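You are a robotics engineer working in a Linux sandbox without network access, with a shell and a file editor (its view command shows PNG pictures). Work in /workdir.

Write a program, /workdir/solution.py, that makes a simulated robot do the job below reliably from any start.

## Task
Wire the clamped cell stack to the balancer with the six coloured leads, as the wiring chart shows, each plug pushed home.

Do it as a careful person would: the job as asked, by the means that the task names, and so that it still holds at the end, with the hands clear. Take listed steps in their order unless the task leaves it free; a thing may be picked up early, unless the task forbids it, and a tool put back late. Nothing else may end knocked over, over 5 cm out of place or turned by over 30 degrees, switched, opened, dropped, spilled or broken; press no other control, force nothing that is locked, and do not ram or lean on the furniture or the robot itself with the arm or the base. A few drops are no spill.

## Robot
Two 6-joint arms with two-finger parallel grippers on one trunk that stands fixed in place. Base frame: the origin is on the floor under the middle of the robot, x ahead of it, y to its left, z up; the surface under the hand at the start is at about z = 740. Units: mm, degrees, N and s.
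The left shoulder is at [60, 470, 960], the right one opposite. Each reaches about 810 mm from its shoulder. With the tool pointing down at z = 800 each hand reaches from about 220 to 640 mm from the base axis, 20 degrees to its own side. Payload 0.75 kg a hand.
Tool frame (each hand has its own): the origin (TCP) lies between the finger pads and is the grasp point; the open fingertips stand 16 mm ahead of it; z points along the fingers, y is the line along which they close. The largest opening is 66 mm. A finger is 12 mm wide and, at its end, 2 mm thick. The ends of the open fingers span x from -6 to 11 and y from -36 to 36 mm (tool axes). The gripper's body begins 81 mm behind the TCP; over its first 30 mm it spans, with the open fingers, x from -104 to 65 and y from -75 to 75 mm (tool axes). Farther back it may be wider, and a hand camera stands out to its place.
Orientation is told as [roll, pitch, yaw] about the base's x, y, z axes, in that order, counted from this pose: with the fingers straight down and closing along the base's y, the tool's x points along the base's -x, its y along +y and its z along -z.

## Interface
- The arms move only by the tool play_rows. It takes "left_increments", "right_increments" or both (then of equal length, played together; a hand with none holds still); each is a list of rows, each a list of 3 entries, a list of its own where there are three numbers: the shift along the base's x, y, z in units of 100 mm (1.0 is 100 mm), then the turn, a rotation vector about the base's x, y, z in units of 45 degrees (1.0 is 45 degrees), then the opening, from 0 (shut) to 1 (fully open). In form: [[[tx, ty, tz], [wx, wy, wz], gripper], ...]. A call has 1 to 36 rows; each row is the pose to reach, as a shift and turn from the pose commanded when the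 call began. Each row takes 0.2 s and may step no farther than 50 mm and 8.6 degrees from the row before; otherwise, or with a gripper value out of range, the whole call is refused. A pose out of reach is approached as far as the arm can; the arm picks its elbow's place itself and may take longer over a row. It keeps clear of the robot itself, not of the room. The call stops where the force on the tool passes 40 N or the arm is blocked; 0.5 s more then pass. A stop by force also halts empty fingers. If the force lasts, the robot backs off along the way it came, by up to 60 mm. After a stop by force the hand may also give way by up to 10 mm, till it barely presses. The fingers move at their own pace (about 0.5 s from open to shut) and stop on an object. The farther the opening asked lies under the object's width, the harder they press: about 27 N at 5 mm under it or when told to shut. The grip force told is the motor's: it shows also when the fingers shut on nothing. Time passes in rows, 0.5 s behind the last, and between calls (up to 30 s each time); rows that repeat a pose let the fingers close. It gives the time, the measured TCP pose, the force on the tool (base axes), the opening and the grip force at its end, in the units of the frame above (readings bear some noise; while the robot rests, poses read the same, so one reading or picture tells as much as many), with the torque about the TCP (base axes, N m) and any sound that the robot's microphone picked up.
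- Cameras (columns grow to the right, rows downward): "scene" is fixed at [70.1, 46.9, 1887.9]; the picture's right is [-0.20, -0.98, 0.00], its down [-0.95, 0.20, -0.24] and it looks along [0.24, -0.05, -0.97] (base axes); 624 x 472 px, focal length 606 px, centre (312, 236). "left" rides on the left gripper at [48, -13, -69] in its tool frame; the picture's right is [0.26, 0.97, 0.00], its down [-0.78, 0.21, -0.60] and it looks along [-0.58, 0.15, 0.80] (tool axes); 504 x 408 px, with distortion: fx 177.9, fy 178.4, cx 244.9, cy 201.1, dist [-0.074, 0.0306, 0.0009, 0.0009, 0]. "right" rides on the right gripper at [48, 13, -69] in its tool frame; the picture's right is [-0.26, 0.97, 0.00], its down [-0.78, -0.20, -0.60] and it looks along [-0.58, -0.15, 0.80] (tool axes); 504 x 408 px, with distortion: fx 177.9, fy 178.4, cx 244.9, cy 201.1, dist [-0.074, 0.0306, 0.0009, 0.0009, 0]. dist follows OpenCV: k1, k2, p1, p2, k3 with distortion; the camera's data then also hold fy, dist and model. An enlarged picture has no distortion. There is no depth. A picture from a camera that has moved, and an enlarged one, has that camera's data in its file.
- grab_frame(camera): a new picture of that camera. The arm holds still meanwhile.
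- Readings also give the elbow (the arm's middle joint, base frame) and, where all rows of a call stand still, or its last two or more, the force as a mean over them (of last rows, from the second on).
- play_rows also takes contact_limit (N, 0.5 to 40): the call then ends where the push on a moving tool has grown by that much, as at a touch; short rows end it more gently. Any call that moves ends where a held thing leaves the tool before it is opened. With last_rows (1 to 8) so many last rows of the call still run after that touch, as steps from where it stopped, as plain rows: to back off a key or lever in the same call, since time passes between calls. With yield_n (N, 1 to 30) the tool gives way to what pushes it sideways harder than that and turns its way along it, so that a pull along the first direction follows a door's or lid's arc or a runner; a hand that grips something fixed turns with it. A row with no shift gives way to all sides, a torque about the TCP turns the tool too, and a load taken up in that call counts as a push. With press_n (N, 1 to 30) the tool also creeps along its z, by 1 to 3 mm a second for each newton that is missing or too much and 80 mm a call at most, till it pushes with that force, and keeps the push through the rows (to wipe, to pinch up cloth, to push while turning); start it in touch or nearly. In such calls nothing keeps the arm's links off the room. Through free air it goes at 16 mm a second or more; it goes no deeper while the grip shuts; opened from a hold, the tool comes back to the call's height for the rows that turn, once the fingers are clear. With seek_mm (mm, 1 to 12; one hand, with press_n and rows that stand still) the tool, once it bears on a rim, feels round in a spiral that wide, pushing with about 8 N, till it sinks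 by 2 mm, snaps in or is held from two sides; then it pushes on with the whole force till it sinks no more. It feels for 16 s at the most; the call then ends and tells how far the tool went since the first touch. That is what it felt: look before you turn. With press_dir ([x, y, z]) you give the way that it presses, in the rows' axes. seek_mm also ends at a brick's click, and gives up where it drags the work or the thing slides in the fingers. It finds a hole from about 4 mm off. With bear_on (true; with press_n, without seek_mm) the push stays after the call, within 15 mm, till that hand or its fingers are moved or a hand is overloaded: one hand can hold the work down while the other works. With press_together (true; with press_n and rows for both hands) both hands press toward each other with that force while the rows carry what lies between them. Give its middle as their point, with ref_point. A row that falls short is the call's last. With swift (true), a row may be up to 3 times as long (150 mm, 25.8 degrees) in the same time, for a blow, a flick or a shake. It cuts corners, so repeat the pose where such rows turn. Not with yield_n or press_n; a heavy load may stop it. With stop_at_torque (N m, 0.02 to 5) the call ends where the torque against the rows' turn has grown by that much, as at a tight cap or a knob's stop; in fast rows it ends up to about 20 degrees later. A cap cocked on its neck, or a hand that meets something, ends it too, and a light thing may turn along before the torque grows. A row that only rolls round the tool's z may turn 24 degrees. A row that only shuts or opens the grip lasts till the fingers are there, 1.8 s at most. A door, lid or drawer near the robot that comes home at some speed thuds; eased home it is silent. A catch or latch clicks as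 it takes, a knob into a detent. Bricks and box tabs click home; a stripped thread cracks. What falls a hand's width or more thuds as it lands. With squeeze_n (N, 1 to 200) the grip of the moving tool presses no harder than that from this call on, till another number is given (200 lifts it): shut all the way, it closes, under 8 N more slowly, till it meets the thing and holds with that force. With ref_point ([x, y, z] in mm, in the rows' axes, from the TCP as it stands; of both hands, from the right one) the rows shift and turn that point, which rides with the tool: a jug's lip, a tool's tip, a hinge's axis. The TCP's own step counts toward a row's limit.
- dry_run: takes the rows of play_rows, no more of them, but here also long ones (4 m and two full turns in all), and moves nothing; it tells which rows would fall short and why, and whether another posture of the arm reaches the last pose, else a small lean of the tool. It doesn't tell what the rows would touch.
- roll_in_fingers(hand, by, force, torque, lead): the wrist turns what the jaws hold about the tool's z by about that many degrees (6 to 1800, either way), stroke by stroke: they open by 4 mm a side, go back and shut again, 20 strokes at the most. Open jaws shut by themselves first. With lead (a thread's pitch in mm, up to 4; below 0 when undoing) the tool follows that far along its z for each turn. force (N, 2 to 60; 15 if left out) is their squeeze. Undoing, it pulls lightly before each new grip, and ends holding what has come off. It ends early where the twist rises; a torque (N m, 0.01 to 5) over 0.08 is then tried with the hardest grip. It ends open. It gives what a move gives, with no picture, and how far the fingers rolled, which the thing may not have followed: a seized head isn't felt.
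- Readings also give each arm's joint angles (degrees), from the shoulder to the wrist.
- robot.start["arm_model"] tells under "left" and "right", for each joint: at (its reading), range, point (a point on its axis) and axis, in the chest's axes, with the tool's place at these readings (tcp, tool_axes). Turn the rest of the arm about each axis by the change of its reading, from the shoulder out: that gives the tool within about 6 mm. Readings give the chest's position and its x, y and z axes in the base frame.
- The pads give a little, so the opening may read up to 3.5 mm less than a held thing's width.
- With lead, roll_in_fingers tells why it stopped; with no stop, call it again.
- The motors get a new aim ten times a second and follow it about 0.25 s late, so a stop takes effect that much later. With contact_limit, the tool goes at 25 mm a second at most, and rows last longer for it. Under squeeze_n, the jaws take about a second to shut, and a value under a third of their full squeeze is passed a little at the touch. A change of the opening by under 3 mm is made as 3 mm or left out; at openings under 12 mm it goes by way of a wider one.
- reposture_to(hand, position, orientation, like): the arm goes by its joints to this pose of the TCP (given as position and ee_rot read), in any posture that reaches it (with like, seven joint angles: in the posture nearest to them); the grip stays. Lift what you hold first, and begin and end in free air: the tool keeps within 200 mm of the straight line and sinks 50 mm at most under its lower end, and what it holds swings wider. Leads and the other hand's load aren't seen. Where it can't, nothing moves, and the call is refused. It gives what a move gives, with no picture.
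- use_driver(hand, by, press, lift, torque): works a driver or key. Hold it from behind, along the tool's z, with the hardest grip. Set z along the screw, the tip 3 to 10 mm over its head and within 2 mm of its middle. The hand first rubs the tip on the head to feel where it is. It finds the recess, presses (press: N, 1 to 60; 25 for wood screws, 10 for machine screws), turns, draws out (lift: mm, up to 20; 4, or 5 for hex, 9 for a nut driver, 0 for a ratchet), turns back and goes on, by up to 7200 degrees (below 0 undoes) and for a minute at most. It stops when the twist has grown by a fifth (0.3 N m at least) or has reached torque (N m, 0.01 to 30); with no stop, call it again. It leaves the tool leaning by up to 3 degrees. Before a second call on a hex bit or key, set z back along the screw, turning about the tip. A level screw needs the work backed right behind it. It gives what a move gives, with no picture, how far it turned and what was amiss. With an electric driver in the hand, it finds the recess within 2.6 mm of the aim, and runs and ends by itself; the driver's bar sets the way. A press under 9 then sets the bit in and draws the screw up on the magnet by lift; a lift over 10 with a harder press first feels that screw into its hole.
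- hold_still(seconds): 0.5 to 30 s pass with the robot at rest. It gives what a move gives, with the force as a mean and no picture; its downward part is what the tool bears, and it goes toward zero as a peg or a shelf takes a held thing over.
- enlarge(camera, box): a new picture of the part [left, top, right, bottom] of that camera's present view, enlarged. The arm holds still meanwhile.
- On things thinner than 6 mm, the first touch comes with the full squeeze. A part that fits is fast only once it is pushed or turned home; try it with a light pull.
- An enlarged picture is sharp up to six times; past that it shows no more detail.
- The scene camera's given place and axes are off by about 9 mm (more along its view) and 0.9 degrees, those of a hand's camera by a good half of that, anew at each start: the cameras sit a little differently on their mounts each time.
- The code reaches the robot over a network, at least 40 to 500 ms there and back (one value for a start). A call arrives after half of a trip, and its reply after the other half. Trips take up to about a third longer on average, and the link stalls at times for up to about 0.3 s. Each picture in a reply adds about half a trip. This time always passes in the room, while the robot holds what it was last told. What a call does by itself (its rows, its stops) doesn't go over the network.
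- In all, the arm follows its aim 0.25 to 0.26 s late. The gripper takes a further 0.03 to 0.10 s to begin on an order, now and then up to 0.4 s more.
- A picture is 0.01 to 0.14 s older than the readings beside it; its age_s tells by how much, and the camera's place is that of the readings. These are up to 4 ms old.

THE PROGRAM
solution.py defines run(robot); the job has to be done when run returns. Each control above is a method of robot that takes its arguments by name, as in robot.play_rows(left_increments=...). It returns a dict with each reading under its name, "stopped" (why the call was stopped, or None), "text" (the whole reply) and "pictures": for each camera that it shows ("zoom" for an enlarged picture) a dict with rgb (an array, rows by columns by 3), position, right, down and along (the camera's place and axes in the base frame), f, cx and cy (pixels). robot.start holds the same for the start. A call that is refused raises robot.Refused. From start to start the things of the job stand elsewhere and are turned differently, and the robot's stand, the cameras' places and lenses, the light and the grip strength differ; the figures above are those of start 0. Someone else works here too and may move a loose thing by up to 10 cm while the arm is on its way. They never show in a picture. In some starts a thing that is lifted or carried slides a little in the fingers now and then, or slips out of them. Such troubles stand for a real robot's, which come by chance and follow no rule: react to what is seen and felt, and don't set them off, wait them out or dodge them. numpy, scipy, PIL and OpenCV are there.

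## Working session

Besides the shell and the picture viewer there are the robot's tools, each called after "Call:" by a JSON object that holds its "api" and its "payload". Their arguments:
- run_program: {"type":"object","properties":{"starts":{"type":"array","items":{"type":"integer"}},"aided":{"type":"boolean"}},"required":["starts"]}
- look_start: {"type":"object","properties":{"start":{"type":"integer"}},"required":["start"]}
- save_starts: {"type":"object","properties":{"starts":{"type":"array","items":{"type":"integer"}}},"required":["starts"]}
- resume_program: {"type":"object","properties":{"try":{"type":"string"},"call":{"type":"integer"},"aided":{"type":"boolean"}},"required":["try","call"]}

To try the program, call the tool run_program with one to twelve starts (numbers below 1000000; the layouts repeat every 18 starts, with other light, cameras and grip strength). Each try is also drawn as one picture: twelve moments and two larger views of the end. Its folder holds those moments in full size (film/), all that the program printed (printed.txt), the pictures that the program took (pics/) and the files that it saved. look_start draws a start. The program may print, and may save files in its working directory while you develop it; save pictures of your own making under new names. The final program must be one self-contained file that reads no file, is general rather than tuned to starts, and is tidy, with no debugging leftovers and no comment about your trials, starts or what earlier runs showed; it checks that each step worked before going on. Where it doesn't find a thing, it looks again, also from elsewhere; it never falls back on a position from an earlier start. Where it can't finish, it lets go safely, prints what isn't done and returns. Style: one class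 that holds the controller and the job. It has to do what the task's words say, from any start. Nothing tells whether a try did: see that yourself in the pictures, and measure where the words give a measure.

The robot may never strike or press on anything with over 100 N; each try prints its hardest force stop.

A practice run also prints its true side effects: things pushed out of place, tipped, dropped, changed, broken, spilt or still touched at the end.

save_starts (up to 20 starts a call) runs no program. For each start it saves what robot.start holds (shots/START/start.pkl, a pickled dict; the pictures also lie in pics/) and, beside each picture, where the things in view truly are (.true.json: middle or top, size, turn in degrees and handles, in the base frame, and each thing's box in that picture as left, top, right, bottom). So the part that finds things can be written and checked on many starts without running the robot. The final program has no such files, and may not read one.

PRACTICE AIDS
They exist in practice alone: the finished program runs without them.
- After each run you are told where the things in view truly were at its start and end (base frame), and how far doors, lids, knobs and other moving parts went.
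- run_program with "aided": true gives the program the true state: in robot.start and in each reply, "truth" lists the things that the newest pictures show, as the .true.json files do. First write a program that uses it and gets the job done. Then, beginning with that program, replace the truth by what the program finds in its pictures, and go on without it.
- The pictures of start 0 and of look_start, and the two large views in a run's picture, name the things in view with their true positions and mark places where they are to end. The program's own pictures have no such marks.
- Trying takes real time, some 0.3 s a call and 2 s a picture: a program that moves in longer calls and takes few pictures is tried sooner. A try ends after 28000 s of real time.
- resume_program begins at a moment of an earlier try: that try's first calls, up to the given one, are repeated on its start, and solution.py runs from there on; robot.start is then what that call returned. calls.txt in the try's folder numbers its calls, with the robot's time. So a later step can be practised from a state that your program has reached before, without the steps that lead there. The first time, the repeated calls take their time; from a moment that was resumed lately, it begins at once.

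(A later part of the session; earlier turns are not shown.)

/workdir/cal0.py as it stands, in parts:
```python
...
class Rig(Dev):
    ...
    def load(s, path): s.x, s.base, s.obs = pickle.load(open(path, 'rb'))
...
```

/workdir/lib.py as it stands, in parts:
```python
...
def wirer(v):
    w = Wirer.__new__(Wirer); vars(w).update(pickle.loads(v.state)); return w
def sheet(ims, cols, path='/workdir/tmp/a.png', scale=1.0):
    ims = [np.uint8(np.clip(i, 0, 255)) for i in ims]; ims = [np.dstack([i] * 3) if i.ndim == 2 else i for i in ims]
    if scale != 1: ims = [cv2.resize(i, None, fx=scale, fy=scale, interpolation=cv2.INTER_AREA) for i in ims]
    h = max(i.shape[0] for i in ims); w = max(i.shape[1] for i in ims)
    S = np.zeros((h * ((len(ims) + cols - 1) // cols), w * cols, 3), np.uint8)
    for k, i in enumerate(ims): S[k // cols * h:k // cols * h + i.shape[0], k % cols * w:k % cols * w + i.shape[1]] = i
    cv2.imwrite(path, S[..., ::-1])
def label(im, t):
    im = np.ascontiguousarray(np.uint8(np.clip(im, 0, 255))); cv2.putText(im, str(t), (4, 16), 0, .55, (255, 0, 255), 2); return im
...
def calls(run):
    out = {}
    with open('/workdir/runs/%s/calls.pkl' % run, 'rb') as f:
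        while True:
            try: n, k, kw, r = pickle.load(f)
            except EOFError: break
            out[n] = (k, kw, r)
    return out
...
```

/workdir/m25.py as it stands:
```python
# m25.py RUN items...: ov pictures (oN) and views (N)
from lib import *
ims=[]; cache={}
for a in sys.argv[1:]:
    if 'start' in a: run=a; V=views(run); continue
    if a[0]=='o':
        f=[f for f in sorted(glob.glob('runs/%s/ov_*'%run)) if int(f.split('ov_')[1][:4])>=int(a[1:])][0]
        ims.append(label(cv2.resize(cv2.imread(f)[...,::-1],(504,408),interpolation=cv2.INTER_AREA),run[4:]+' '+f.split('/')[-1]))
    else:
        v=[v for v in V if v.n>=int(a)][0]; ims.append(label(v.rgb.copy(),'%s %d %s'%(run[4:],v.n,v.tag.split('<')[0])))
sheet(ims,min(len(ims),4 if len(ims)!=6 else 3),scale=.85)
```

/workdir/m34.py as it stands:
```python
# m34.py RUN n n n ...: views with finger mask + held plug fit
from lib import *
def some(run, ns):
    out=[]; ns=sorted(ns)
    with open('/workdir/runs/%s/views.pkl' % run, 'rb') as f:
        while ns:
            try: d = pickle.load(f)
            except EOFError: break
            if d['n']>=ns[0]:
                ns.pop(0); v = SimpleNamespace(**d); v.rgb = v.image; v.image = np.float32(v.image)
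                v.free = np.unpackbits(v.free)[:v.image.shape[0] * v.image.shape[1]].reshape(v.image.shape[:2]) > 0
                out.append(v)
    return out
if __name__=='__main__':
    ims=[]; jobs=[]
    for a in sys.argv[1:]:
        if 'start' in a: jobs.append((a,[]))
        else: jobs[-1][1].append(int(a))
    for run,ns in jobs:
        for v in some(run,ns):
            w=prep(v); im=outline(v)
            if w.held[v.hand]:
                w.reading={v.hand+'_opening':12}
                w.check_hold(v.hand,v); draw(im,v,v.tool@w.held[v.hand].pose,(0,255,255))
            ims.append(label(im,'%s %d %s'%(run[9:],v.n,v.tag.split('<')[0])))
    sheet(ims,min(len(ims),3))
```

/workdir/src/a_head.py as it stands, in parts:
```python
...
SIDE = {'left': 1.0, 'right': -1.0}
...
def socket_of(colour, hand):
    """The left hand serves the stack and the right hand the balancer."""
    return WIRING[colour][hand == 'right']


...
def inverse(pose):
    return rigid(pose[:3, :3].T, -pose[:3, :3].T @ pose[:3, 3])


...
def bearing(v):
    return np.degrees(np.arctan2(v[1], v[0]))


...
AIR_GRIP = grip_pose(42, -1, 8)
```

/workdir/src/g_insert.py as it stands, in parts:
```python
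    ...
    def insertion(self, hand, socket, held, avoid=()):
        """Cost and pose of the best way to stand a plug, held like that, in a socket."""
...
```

View /workdir/tmp/a.png

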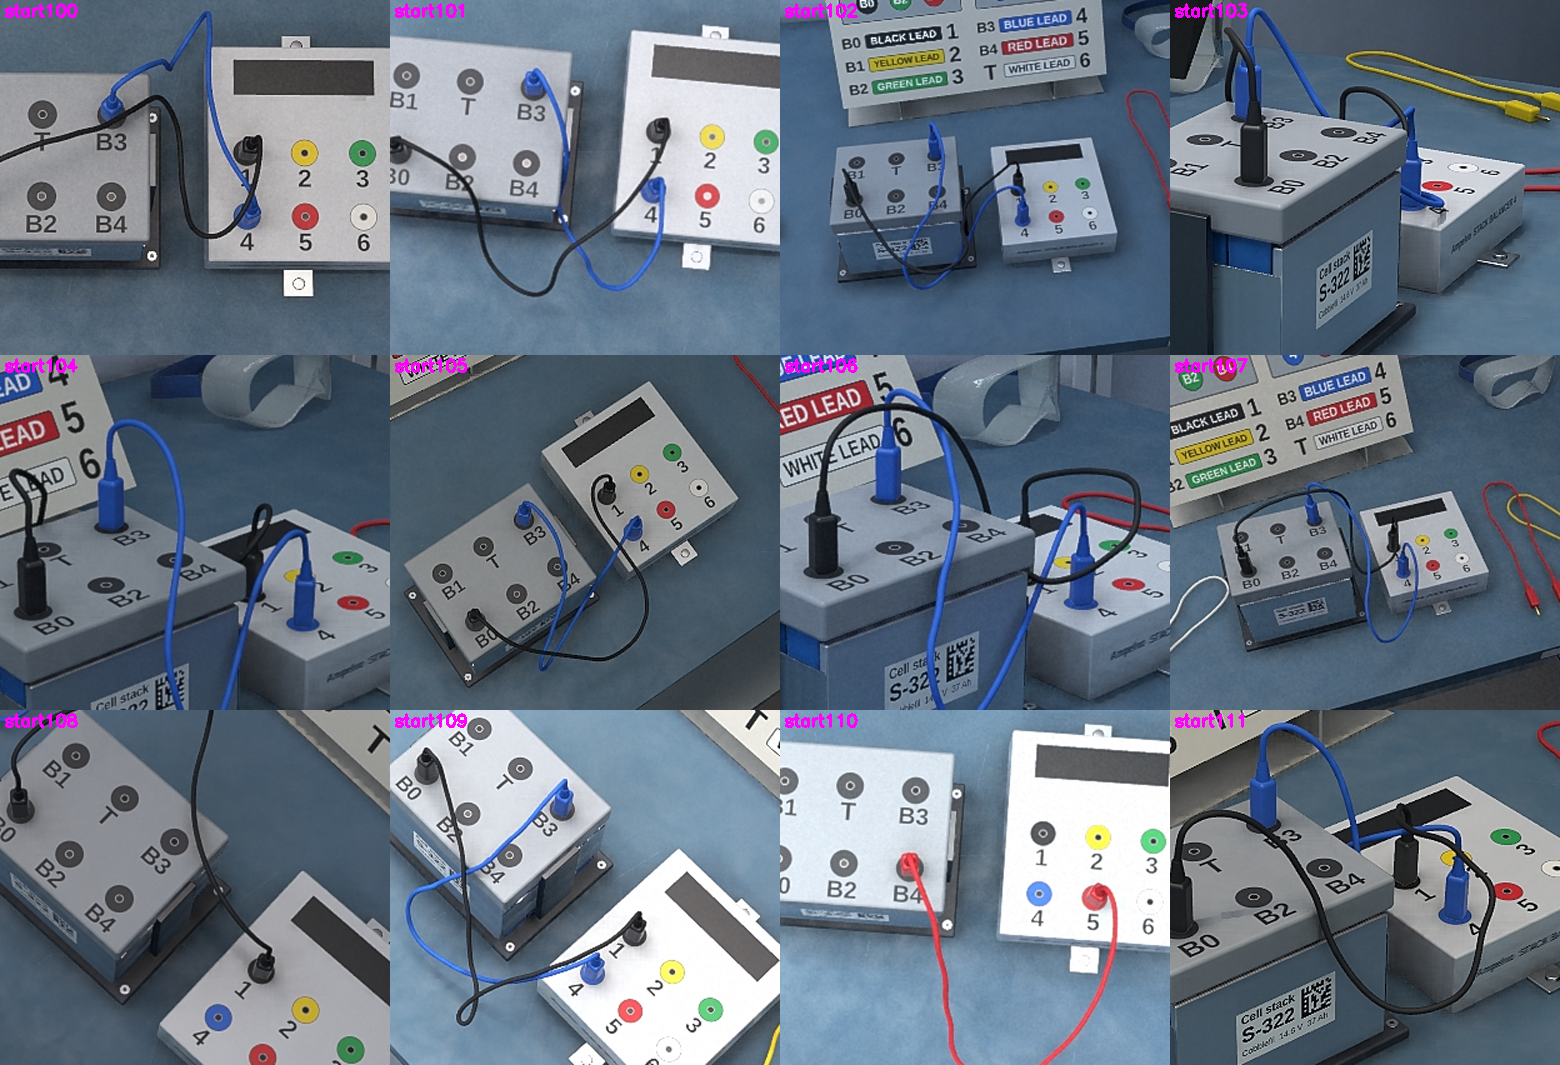

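```bash
cd /workdir; cat > m40.py <<'EOF'
from lib import *
run,lo,hi,h=sys.argv[1],int(sys.argv[2]),int(sys.argv[3]),sys.argv[4]
with open('/workdir/runs/%s/calls.pkl' % run, 'rb') as f:
    while True:
        n,k,kw,r=pickle.load(f)
        if n>hi: break
        if n>=lo and k!='enlarge':
            rows=kw.get(h+'_increments')
            print(n,[a for a in kw if 'incr' not in a],rows and (len(rows),(np.array(rows[-1][0])*100).round(0),(np.array(rows[-1][1])*45).round(0)),np.round(r[h+'_position']),'q',np.round(r[h+'_joint angles']),'F',np.round(r[h+'_force']),r[h+'_opening'], (r['stopped'] or '')[10:70], [l[:100] for l in r['text'].split('\n') if not l.startswith(('left_','right_','time','chest','left joints','right joints','stopped'))] or '')
EOF
python3 m40.py 039_start108 1054 1072 left | cut -c1-260; python3 m40.py 039_start110 4938 4953 left | cut -c1-260; grep "check_hold" runs/039_start109/out.txt | awk -F'[][-]' '$2>730 && $2<900' | cut -c1-120; python3 m25.py 039_start108 o1060 o1063 o1066 039_start110 o4926 o4945 o4948 039_start109 737 753 817 833 039_start106 349 356 
```

```text
1055 ['press_n', 'press_dir'] (18, array([-5., -0.,  0.]), array([0., 0., 0.])) [404.  34. 894.] q [ 65.  33.   0.  86. -57.  52. 103.] F [ 5. -8.  9.] 11.8  ['stops so far: 2, the hardest at 40 N']
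1056 ['press_n', 'yield_n', 'press_dir', 'ref_point'] (18, array([0., 0., 0.]), array([0., 0., 0.])) [400.  31. 948.] q [ 66.  30.   0.  80. -48.  59.  90.] F [  5. -11.  -2.] 11.8  ['stops so far: 2, the hardest at 40 N']
1057 [] (8, array([ 0.,  0., 60.]), array([0., 0., 0.])) [ 400.   31. 1002.] q [ 66.  27.   0.  74. -45.  66.  82.] F [ 0.  0. -6.] 11.8  ['stops so far: 2, the hardest at 40 N']
1059 [] (24, array([ 18.,   6., -37.]), array([  8.,  10., -75.])) [ 406.   37. 1001.] q [ 58.  24.   0.  73. -22.  61.  46.] F [ 22.  -4. -22.] 11.8  row 9 (left hand): the force on the tool passed its limit a ['the left wrist leant on something, up to 102 N'
1061 [] (4, array([ 0.,  0., 30.]), array([0., 0., 0.])) [ 406.   37. 1026.] q [ 58.  24.   0.  68. -21.  66.  45.] F [ 22.   9. -26.] 11.8  ['the left wrist leant on something, up to 83 N', 'stops so far: 3, the hardest at 103 N']
1062 [] (22, array([ 11.,   1., -84.]), array([ -2.,   1., -55.])) [ 407.   38. 1025.] q [ 58.  24.   0.  68. -20.  66.  43.] F [  9.  -9. -30.] 11.8  row 2 (left hand): the force on the tool passed its limit a ['the left wrist leant on something, up to 102 N'
1064 [] (4, array([ 0.,  0., 30.]), array([0., 0., 0.])) [ 406.   37. 1054.] q [ 58.  24.   0.  62. -20.  71.  43.] F [ 11.   0. -31.] 11.8  ['the left wrist leant on something, up to 83 N', 'stops so far: 4, the hardest at 103 N']
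1065 [] (8, array([ 0.,  0., 60.]), array([0., 0., 0.])) [ 407.   35. 1100.] q [ 58.  26.   0.  50. -19.  81.  43.] F [ 24. -14. -20.] 11.8  row 8 (left hand): the force on the tool passed its limit a ['the left wrist leant on something, up to 90 N', 'stops so
1067 [] (14, array([-78.,  73., -23.]), array([ -0.,  -2., -36.])) [ 398.   42. 1094.] q [ 58.  23.   0.  56. -17.  79.  42.] F [ 12.   4. -31.] 11.8  row 3 (left hand): the force on the tool passed its limit a ['the left wrist leant on something, up to 104 N'
1069 [] (24, array([-59., -75., -24.]), array([  1.,   0., -26.])) [ 387.   27. 1089.] q [ 59.  24.   0.  55. -16.  78.  42.] F [ 13.   3. -31.] 11.8  row 7 (left hand): the force on the tool passed its limit a ['the left wrist leant on something, up to 95 N',
1071 [] (2, array([0., 0., 0.]), array([0., 0., 0.])) [ 388.   28. 1089.] q [ 59.  24.   0.  55. -16.  78.  42.] F [ 16.  -4. -27.] 44.8  ['the left wrist leant on something, up to 78 N', 'stops so far: 7, the hardest at 105 N']
1072 [] (6, array([-25.,  12.,  53.]), array([0., 0., 0.])) [ 368.   38. 1134.] q [ 60.  23.   0.  47. -16.  88.  42.] F [ 18.  -3. -30.] 44.8  ['the left wrist leant on something, up to 78 N', 'stops so far: 7, the hardest at 105 N']
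4938 ['seconds'] None [ 351.   52. 1069.] q [ 42.   9.   0.  90.  46.  55. -66.] F [ 7. -7.  1.] 45.5  ['stops so far: 2, the hardest at 40 N']
4940 [] None [ 351.   52. 1069.] q [ 42.   9.   0.  90.  46.  55. -66.] F [ 6. -6.  0.] 45.5  ['stops so far: 2, the hardest at 40 N']
4941 ['seconds'] None [ 351.   52. 1069.] q [ 42.   9.   0.  91.  46.  55. -66.] F [ 7. -6.  0.] 45.5  ['stops so far: 2, the hardest at 40 N']
4943 [] None [ 350.   52. 1069.] q [ 42.   9.   0.  91.  46.  55. -66.] F [ 5. -6. -0.] 45.5  ['stops so far: 2, the hardest at 40 N']
4944 [] (13, array([-72., -21.,  -8.]), array([ 2., -1., 44.])) [ 332.   53. 1052.] q [ 50.   7.   0.  91.  21.  52. -39.] F [ -6.  -9. -23.] 45.5  row 6 (left hand): the force on the tool passed its limit a ['the left wrist leant on something, up to 66 N', 's
4946 ['press_n', 'press_dir'] (2, array([0., 0., 0.]), array([0., 0., 0.])) [ 330.   45. 1052.] q [ 50.   6.   0.  92.  25.  49. -39.] F [  9. -21. -22.] 45.5  ['the left wrist leant on something, up to 70 N', 'stops so far: 3, the hardest at 72 N']
4947 ['press_n', 'press_dir'] (7, array([0., 0., 0.]), array([37.,  7., -0.])) [ 330.   49. 1045.] q [ 51.   9.   0.  87.  18.  56. -39.] F [ -1. -18. -25.] 45.5  row 4 (left hand): the force on the tool passed its limit a ['the left wrist leant on something, 
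4949 [] (10, array([-52., -17.,  16.]), array([-15.,  -4.,  37.])) [ 324.   51. 1040.] q [ 53.   8.   0.  89.  15.  56. -33.] F [  7. -20. -40.] 45.5  row 3 (left hand): the force on the tool passed its limit a ['the left wrist leant on something, up to 128 N'
4951 ['press_n', 'press_dir'] (2, array([0., 0., 0.]), array([0., 0., 0.])) [ 325.   52. 1026.] q [ 53.   8.   0.  91.  15.  52. -33.] F [ 10. -19. -37.] 45.5  ['the left wrist leant on something, up to 111 N', 'stops so far: 5, the hardest at 134 N']
4952 ['press_n', 'press_dir'] (5, array([0., 0., 0.]), array([28.,  8., -1.])) [ 321.   46. 1020.] q [ 54.  11.   0.  88.  14.  57. -32.] F [  7. -19. -45.] 45.5  row 5 (left hand): the force on the tool passed its limit a ['the left wrist leant on something, 
[736-737] check_hold['right'] -> True lean44.1 corner[ 0.7 -0.2  0.6] yaw-0.2 roll-1.7 op12.0
[752-753] check_hold['right'] -> True lean43.4 corner[-1.   0.4  0.4] yaw-0.3 roll0.7 op12.0
[779-780] check_hold['right'] -> True lean41.2 corner[-4.   0.1 -3.7] yaw-0.6 roll0.1 op12.0
[783-784] check_hold['left'] -> True lean45.4 corner[-4.  -0.2  0.6] yaw-0.7 roll0.5 op12.0
[784-785] check_hold['right'] -> True lean41.1 corner[-0.7  0.9 -5.8] yaw-0.3 roll1.0 op12.0
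[816-817] check_hold['right'] -> True lean40.2 corner[-0.9  0.  -2.2] yaw-1.2 roll-0.2 op11.8
[832-833] check_hold['right'] -> True lean41.8 corner[0.1 0.3 2. ] yaw-0.6 roll2.3 op11.8
[844-845] check_hold['right'] -> True lean40.9 corner[ 1.2 -0.1  1.3] yaw-1.0 roll-0.9 op11.8
[855-856] check_hold['right'] -> True lean40.1 corner[-1.7  0.   0.3] yaw-1.3 roll0.0 op12.0
[866-867] check_hold['right'] -> True lean40.3 corner[ 0.6 -0.1  0.1] yaw-0.7 roll-0.8 op11.8
[877-878] check_hold['right'] -> True lean39.8 corner[-2.  -0.1 -0. ] yaw-0.3 roll-1.3 op12.0
[888-889] check_hold['right'] -> True lean41.2 corner[1.5 0.3 0.1] yaw-1.3 roll2.7 op11.8bash:  9024 Killed                     python3 m25.py 039_start108 o1060 o1063 o1066 039_start110 o4926 o4945 o4948 039_start109 737 753 817 833 039_start106 349 356
```

View /workdir/tmp/a.png

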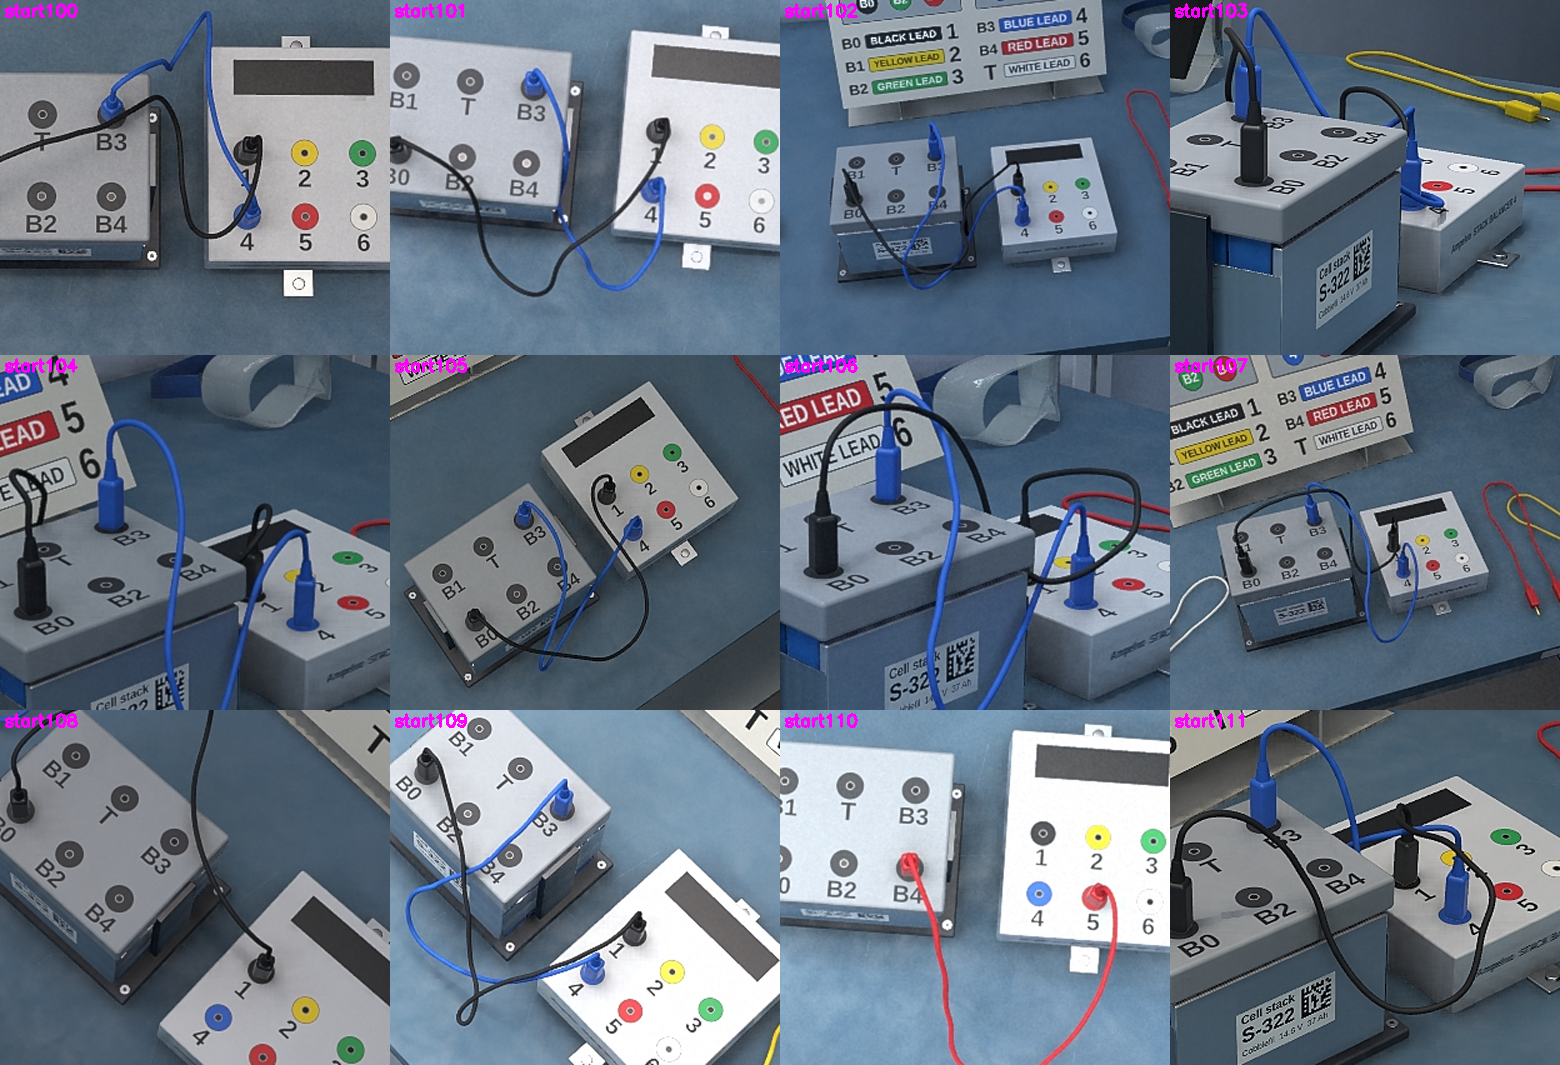

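```bash
cd /workdir; cat > m25.py <<'EOF'
# m25.py RUN items...: ov pictures (oN) and views (N)
from m34 import *
ims=[]; jobs=[]
for a in sys.argv[1:]:
    if 'start' in a: jobs.append((a,[]))
    else: jobs[-1][1].append(a)
for run,items in jobs:
    ns=sorted(int(a) for a in items if a[0]!='o'); V=dict(zip(ns,some(run,ns)))
    for a in items:
        if a[0]=='o':
            fs=sorted(glob.glob('runs/%s/ov_*'%run)); f=([f for f in fs if int(f.split('ov_')[1][:4])>=int(a[1:])]+fs[-1:])[0]
            ims.append(label(cv2.resize(cv2.imread(f)[...,::-1],(504,408),interpolation=cv2.INTER_AREA),run[9:]+' '+f.split('/')[-1]))
        elif int(a) in V:
            v=V[int(a)]; ims.append(label(v.rgb.copy(),'%s %d %s'%(run[9:],v.n,v.tag.split('<')[0])))
sheet(ims,min(len(ims),4 if len(ims)!=6 else 3),scale=.85)
EOF
python3 m25.py 039_start108 o1060 o1066 039_start110 o4945 o4950 039_start109 734 737 817 833 039_start106 349 356 366 376;  grep "hanging\|approach" runs/039_start109/out.txt | awk -F'[][-]' '$2>715 && $2<860' | cut -c1-120
```

```text
    [719] hanging110 None
    [726] hanging110 [25. -5. -3.] tilt 4
    [729] hanging50 [ 0. -5.  2.] tilt 3
[730-735] approach['right'] -> True err [ 0.4  0.7 -0.9]
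    [741] hanging50 [-0.  0.  0.] tilt 3
[742-751] approach['right'] -> True err [ 0.4  1.1 -0.5]
    [757] hanging50 [-1. -0.  1.] tilt 2
[758-764] approach['right'] -> True err [-0.1  0.2 -0.5]
    [768] hanging50 [-1.  1.  1.] tilt 2
    [771] hanging50 [-3. -3.  3.] tilt 2
[772-778] approach['right'] -> True err [ 0.1 -0.4  0.2]
    [800] hanging110 None
    [807] hanging110 [ 33. -12.  14.] tilt 6
    [810] hanging50 [ 1. -0.  0.] tilt 7
[811-815] approach['right'] -> True err [-0.1  0.1  1. ]
    [821] hanging50 [ 1.  4. -0.] tilt 7
[822-831] approach['right'] -> True err [ 0.5  0.7 -1.2]
    [837] hanging50 [-1.  1.  1.] tilt 7
[838-843] approach['right'] -> True err [-0.1  0.8 -0.7]
    [849] hanging50 [-1.  1.  1.] tilt 7
[850-854] approach['right'] -> True err [ 0.8  0.5 -0. ]
```

View /workdir/tmp/a.png

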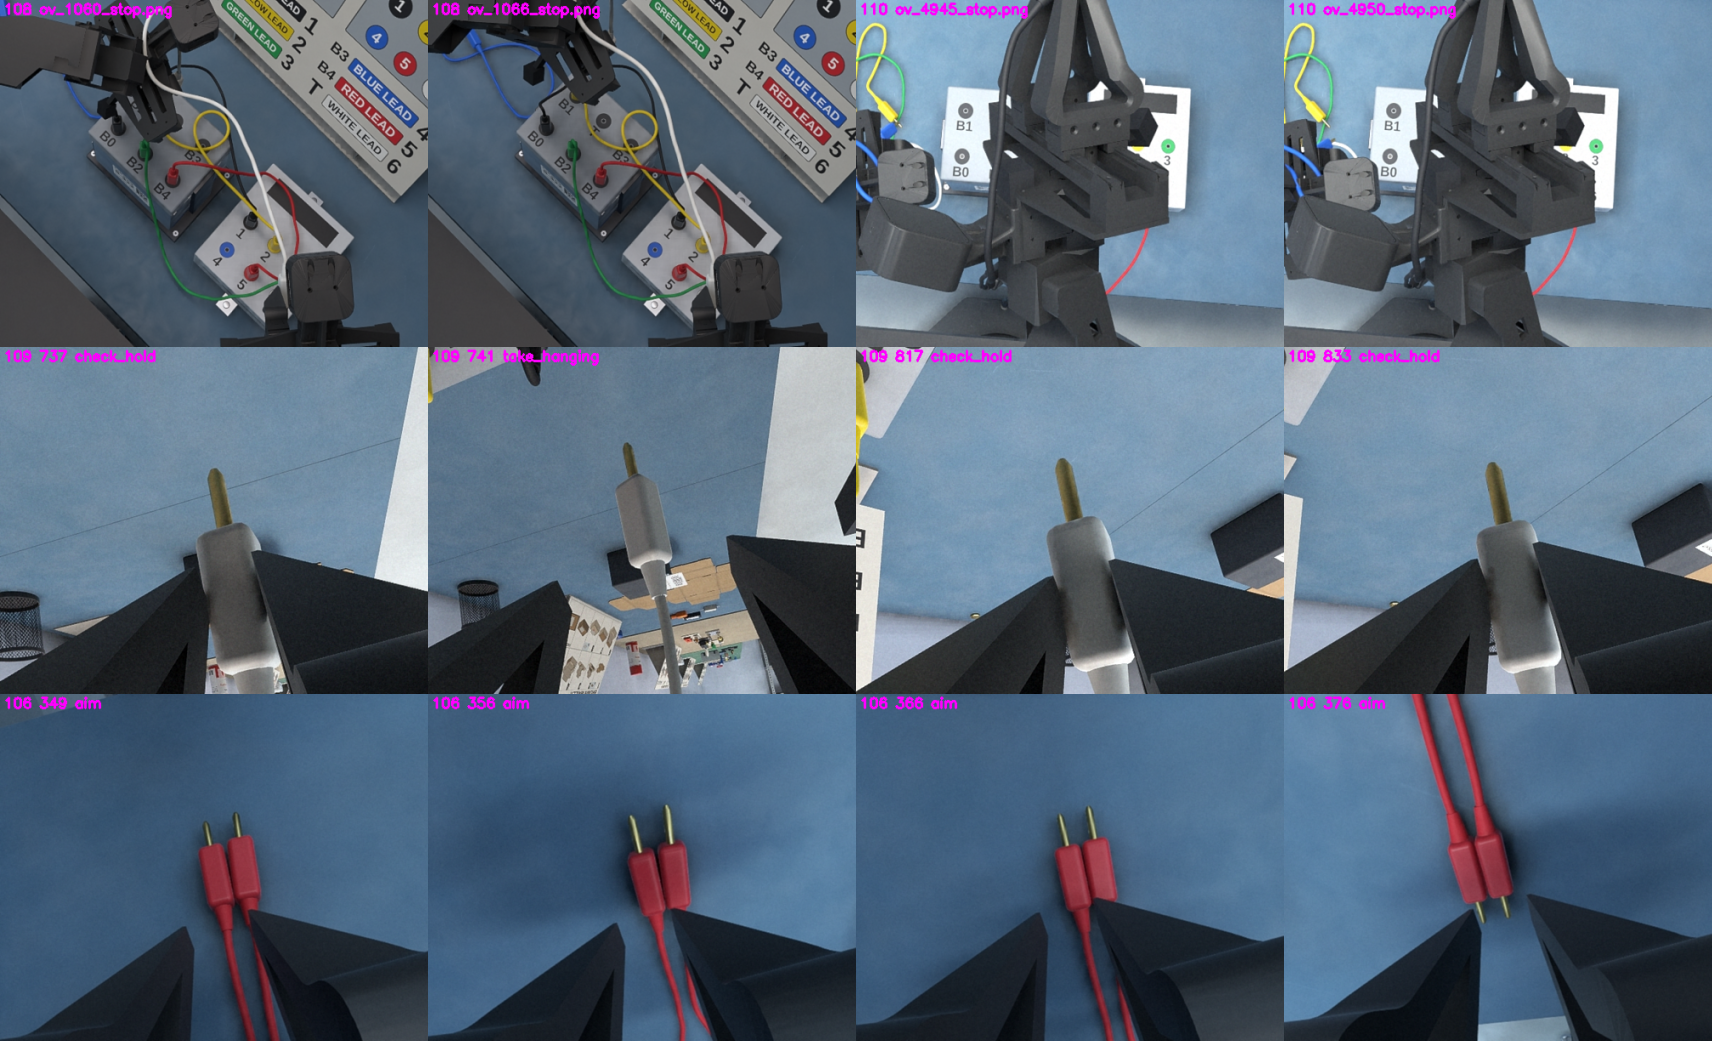

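View /workdir/tmp/b.png

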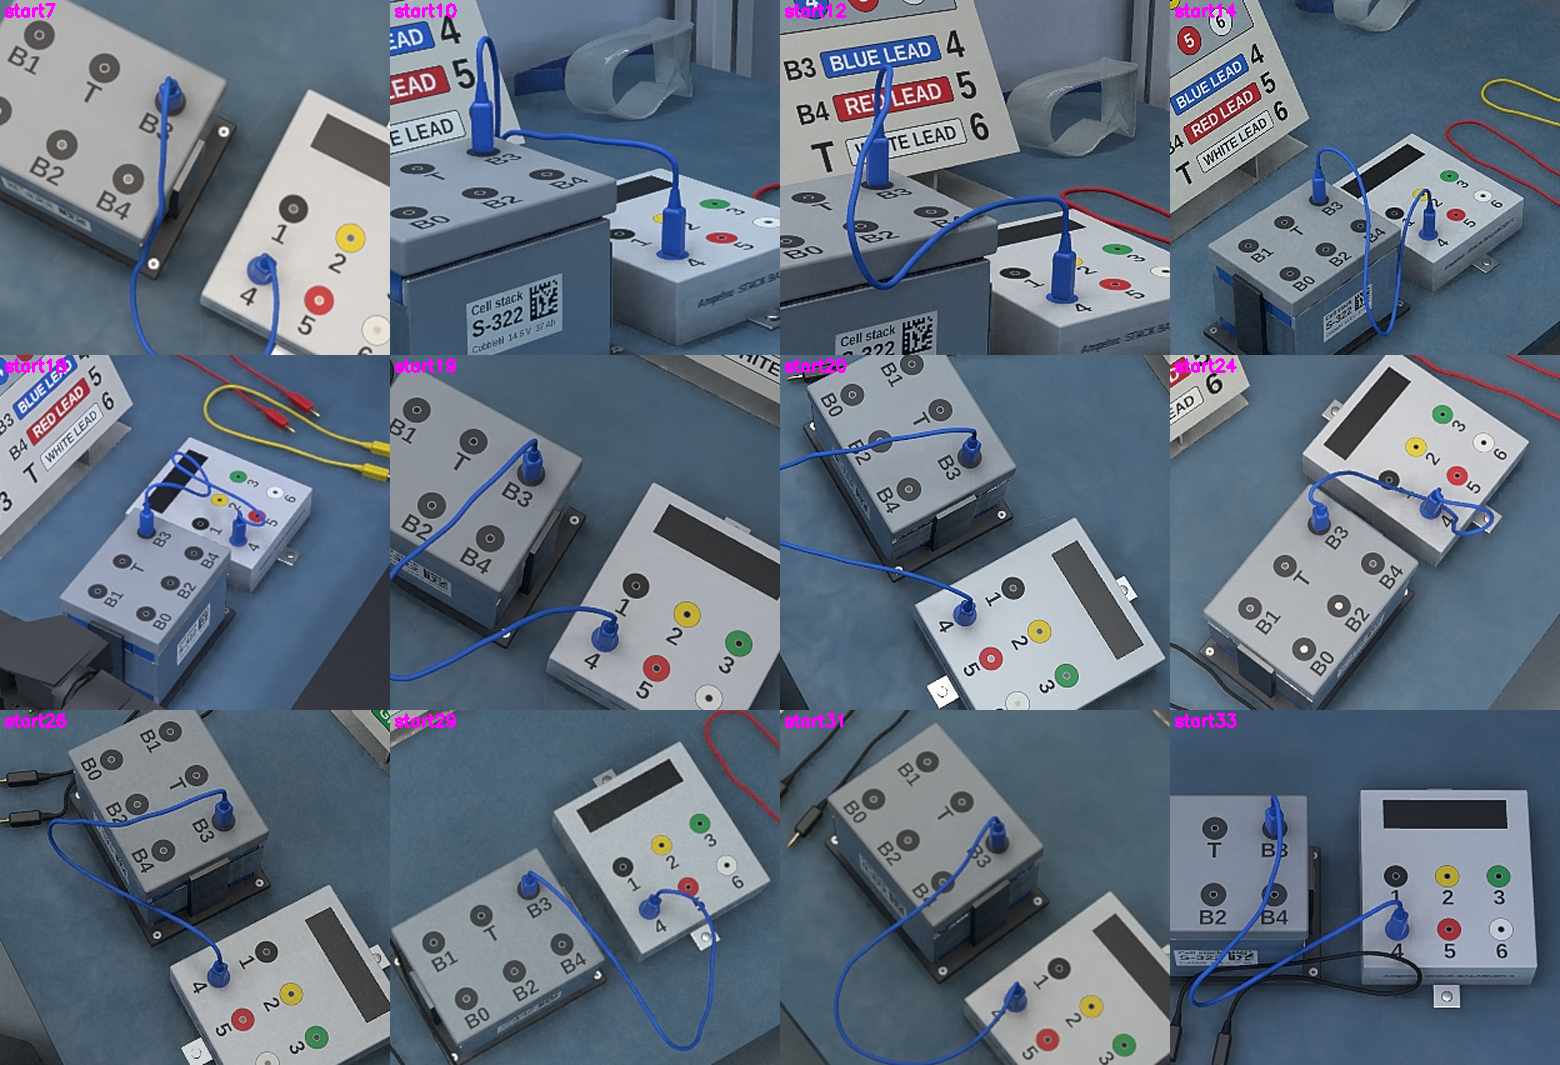

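```bash
cd /workdir; cat > m41.py <<'EOF'
from m34 import *
orders={'rb':['red','blue','black','green','white','yellow'],'br':['blue','red','black','green','white','yellow']}
for run in sorted(glob.glob('runs/03[39]_*')):
    run=run[5:]; v=some(run,[72])[0]; w=wirer(v)
    o='%4s bal(%3.0f %4.0f %3.0f)'%(run[9:],*w.panel['balancer'][:2,3],bearing(w.panel['balancer'][:3,0]))
    w.plugged={}
    for c in orders['rb']:
        for h in SIDE:
            s=socket_of(c,h); cost,home=w.insertion(h,s,inverse(AIR_GRIP)); w.plugged[s]=1
            o+=' %s:%4.0f/%2.0f'%(s,bearing(home[:3,0]),cost) if home is not None else ' %s:None'%s
    print(o)
EOF
python3 m41.py
```

```text
  10 bal(482 -263   0) B4: 120/ 5 5: -45/ 5 B3: 120/ 7 4: 180/ 9 B0:  90/ 6 1: -75/ 6 B2: 165/ 6 3: -75/ 6 T: 120/13 6: -75/ 5 B1: 105/ 6 2: -90/24
  12 bal(435 -116   0) B4:-165/ 6 5: -45/ 6 B3:  90/ 6 4: 180/ 7 B0:  45/ 5 1: -75/ 7 B2:-165/ 6 3: -60/ 6 T:  75/ 6 6: -75/ 6 B1:  60/ 6 2: -90/25
  14 bal(435 -217  -1) B4:  90/ 6 5: -30/ 5 B3: 105/ 6 4: -15/ 7 B0:-165/ 6 1: -60/ 6 B2: 180/ 6 3: -45/ 5 T:  75/ 6 6: -75/ 6 B1:  90/ 6 2: -30/11
  18 bal(386 -163   0) B4:  60/ 6 5: -15/ 5 B3:  75/ 6 4: -15/ 7 B0:  30/ 5 1: -45/ 6 B2:-165/ 6 3: -30/ 5 T:  60/ 6 6: -75/ 6 B1:  60/ 6 2: -15/ 8
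  19 bal(476 -169  -0) B4: 165/ 6 5: -60/ 6 B3: 105/ 6 4: 180/ 8 B0:  75/ 6 1: -75/ 6 B2: 180/ 6 3: -75/ 6 T:  75/ 7 6: -75/ 6 B1:  90/ 6 2: -90/24
  20 bal(435 -213   1) B4:  90/ 6 5: -30/ 5 B3: 105/ 6 4: -15/ 8 B0:-165/ 6 1: -60/ 6 B2: 180/ 6 3: -45/ 5 T:  75/ 6 6: -75/ 6 B1:  90/ 6 2: -30/12
  24 bal(485 -210   1) B4:  90/ 6 5: -60/ 6 B3: 120/ 5 4: 180/ 8 B0:  75/ 6 1: -75/ 6 B2: 165/ 6 3: -75/ 6 T:  90/10 6: -75/ 6 B1:  90/ 6 2: -90/25
  26 bal(434 -162   0) B4:  75/ 6 5: -45/ 6 B3:  90/ 6 4: 180/ 7 B0:  45/ 5 1: -60/ 6 B2:-165/ 6 3: -60/ 6 T:  75/ 6 6: -75/ 6 B1:  75/ 6 2: -30/15
  29 bal(432 -164   0) B4:  75/ 6 5: -45/ 5 B3:  90/ 6 4: 180/ 7 B0:  45/ 5 1: -60/ 6 B2:-165/ 6 3: -60/ 6 T:  75/ 6 6: -75/ 6 B1:  75/ 6 2: -30/14
  31 bal(476 -168  -0) B4:  90/ 6 5: -60/ 6 B3: 105/ 6 4: 180/ 8 B0:  75/ 6 1: -75/ 6 B2: 180/ 6 3: -75/ 6 T:  75/ 7 6: -75/ 6 B1:  90/ 6 2: -90/24
  33 bal(430 -269  -0) B4: 150/ 6 5: -15/ 4 B3: 120/ 4 4: -15/ 6 B0:  75/ 6 1: -60/ 6 B2: 165/ 6 3: -45/ 5 T:  90/10 6: -75/ 6 B1:  90/ 6 2: -15/ 7
   7 bal(385 -260   1) B4: 150/ 6 5: -15/ 4 B3:  90/ 6 4: -15/ 6 B0:  60/ 6 1: -30/ 5 B2: 165/ 6 3: -30/ 4 T:  75/ 6 6: -75/ 6 B1:  75/ 6 2: -15/ 6
 100 bal(484 -262   0) B4: 120/ 5 5: -45/ 5 B3: 120/ 7 4: 180/ 9 B0:  90/ 6 1: -75/ 6 B2: 165/ 6 3: -75/ 6 T: 120/13 6: -75/ 5 B1: 105/ 6 2: -90/24
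 101 bal(431 -162   0) B4:  75/ 6 5: -45/ 5 B3:  90/ 6 4: 180/ 7 B0:  45/ 5 1: -60/ 6 B2:-165/ 6 3: -60/ 6 T:  75/ 6 6: -75/ 6 B1:  75/ 6 2: -30/14
 102 bal(434 -114   0) B4:-165/ 6 5: -45/ 6 B3:  90/ 6 4: 180/ 7 B0:  45/ 5 1: -75/ 7 B2:-165/ 6 3: -60/ 6 T:  75/ 6 6: -75/ 6 B1:  60/ 6 2: -90/25
 103 bal(478 -166  -0) B4:  90/ 6 5: -60/ 6 B3: 105/ 6 4: 180/ 8 B0:  75/ 6 1: -75/ 7 B2: 180/ 6 3: -75/ 6 T:  75/ 7 6: -75/ 6 B1:  90/ 6 2: -90/24
 104 bal(435 -217  -1) B4:  90/ 6 5: -30/ 5 B3: 105/ 6 4: -15/ 7 B0:-165/ 6 1: -60/ 6 B2: 180/ 6 3: -45/ 5 T:  75/ 6 6: -75/ 6 B1:  90/ 6 2: -30/11
 105 bal(430 -267  -0) B4: 150/ 6 5: -15/ 4 B3: 120/ 5 4: -15/ 6 B0:  75/ 6 1: -60/ 6 B2: 165/ 6 3: -45/ 5 T:  90/10 6: -75/ 6 B1:  90/ 6 2: -15/ 8
 106 bal(432 -264   0) B4: 150/ 6 5: -15/ 5 B3: 120/ 5 4: -15/ 6 B0:  75/ 6 1: -60/ 6 B2: 165/ 6 3: -45/ 5 T:  75/10 6: -75/ 6 B1:  90/ 6 2: -15/ 8
 107 bal(436 -217  -0) B4:  90/ 6 5: -30/ 5 B3: 105/ 6 4: -15/ 7 B0:-165/ 6 1: -60/ 6 B2: 180/ 6 3: -45/ 5 T:  75/ 6 6: -75/ 6 B1:  90/ 6 2: -30/12
 108 bal(388 -163   0) B4:  60/ 6 5: -15/ 5 B3:  75/ 6 4: -15/ 7 B0:  30/ 5 1: -45/ 6 B2:-165/ 6 3: -30/ 5 T:  60/ 6 6: -75/ 6 B1:  60/ 6 2: -15/ 8
 109 bal(476 -167  -0) B4:  90/ 6 5: -60/ 6 B3: 105/ 6 4: 180/ 8 B0:  75/ 6 1: -75/ 6 B2: 180/ 6 3: -75/ 6 T:  75/ 7 6: -75/ 6 B1:  90/ 6 2: -90/24
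 110 bal(436 -210   1) B4:  90/ 6 5: -30/ 5 B3: 105/ 6 4: -15/ 8 B0:-165/ 6 1: -60/ 6 B2: 180/ 6 3: -45/ 5 T:  75/ 6 6: -75/ 6 B1:  90/ 6 2: -30/12
 111 bal(431 -113  -0) B4:-165/ 6 5: -45/ 6 B3:  90/ 6 4: 180/ 7 B0:  45/ 5 1: -75/ 7 B2:-165/ 6 3: -60/ 6 T:  75/ 6 6: -75/ 6 B1:  60/ 6 2: -90/25
```

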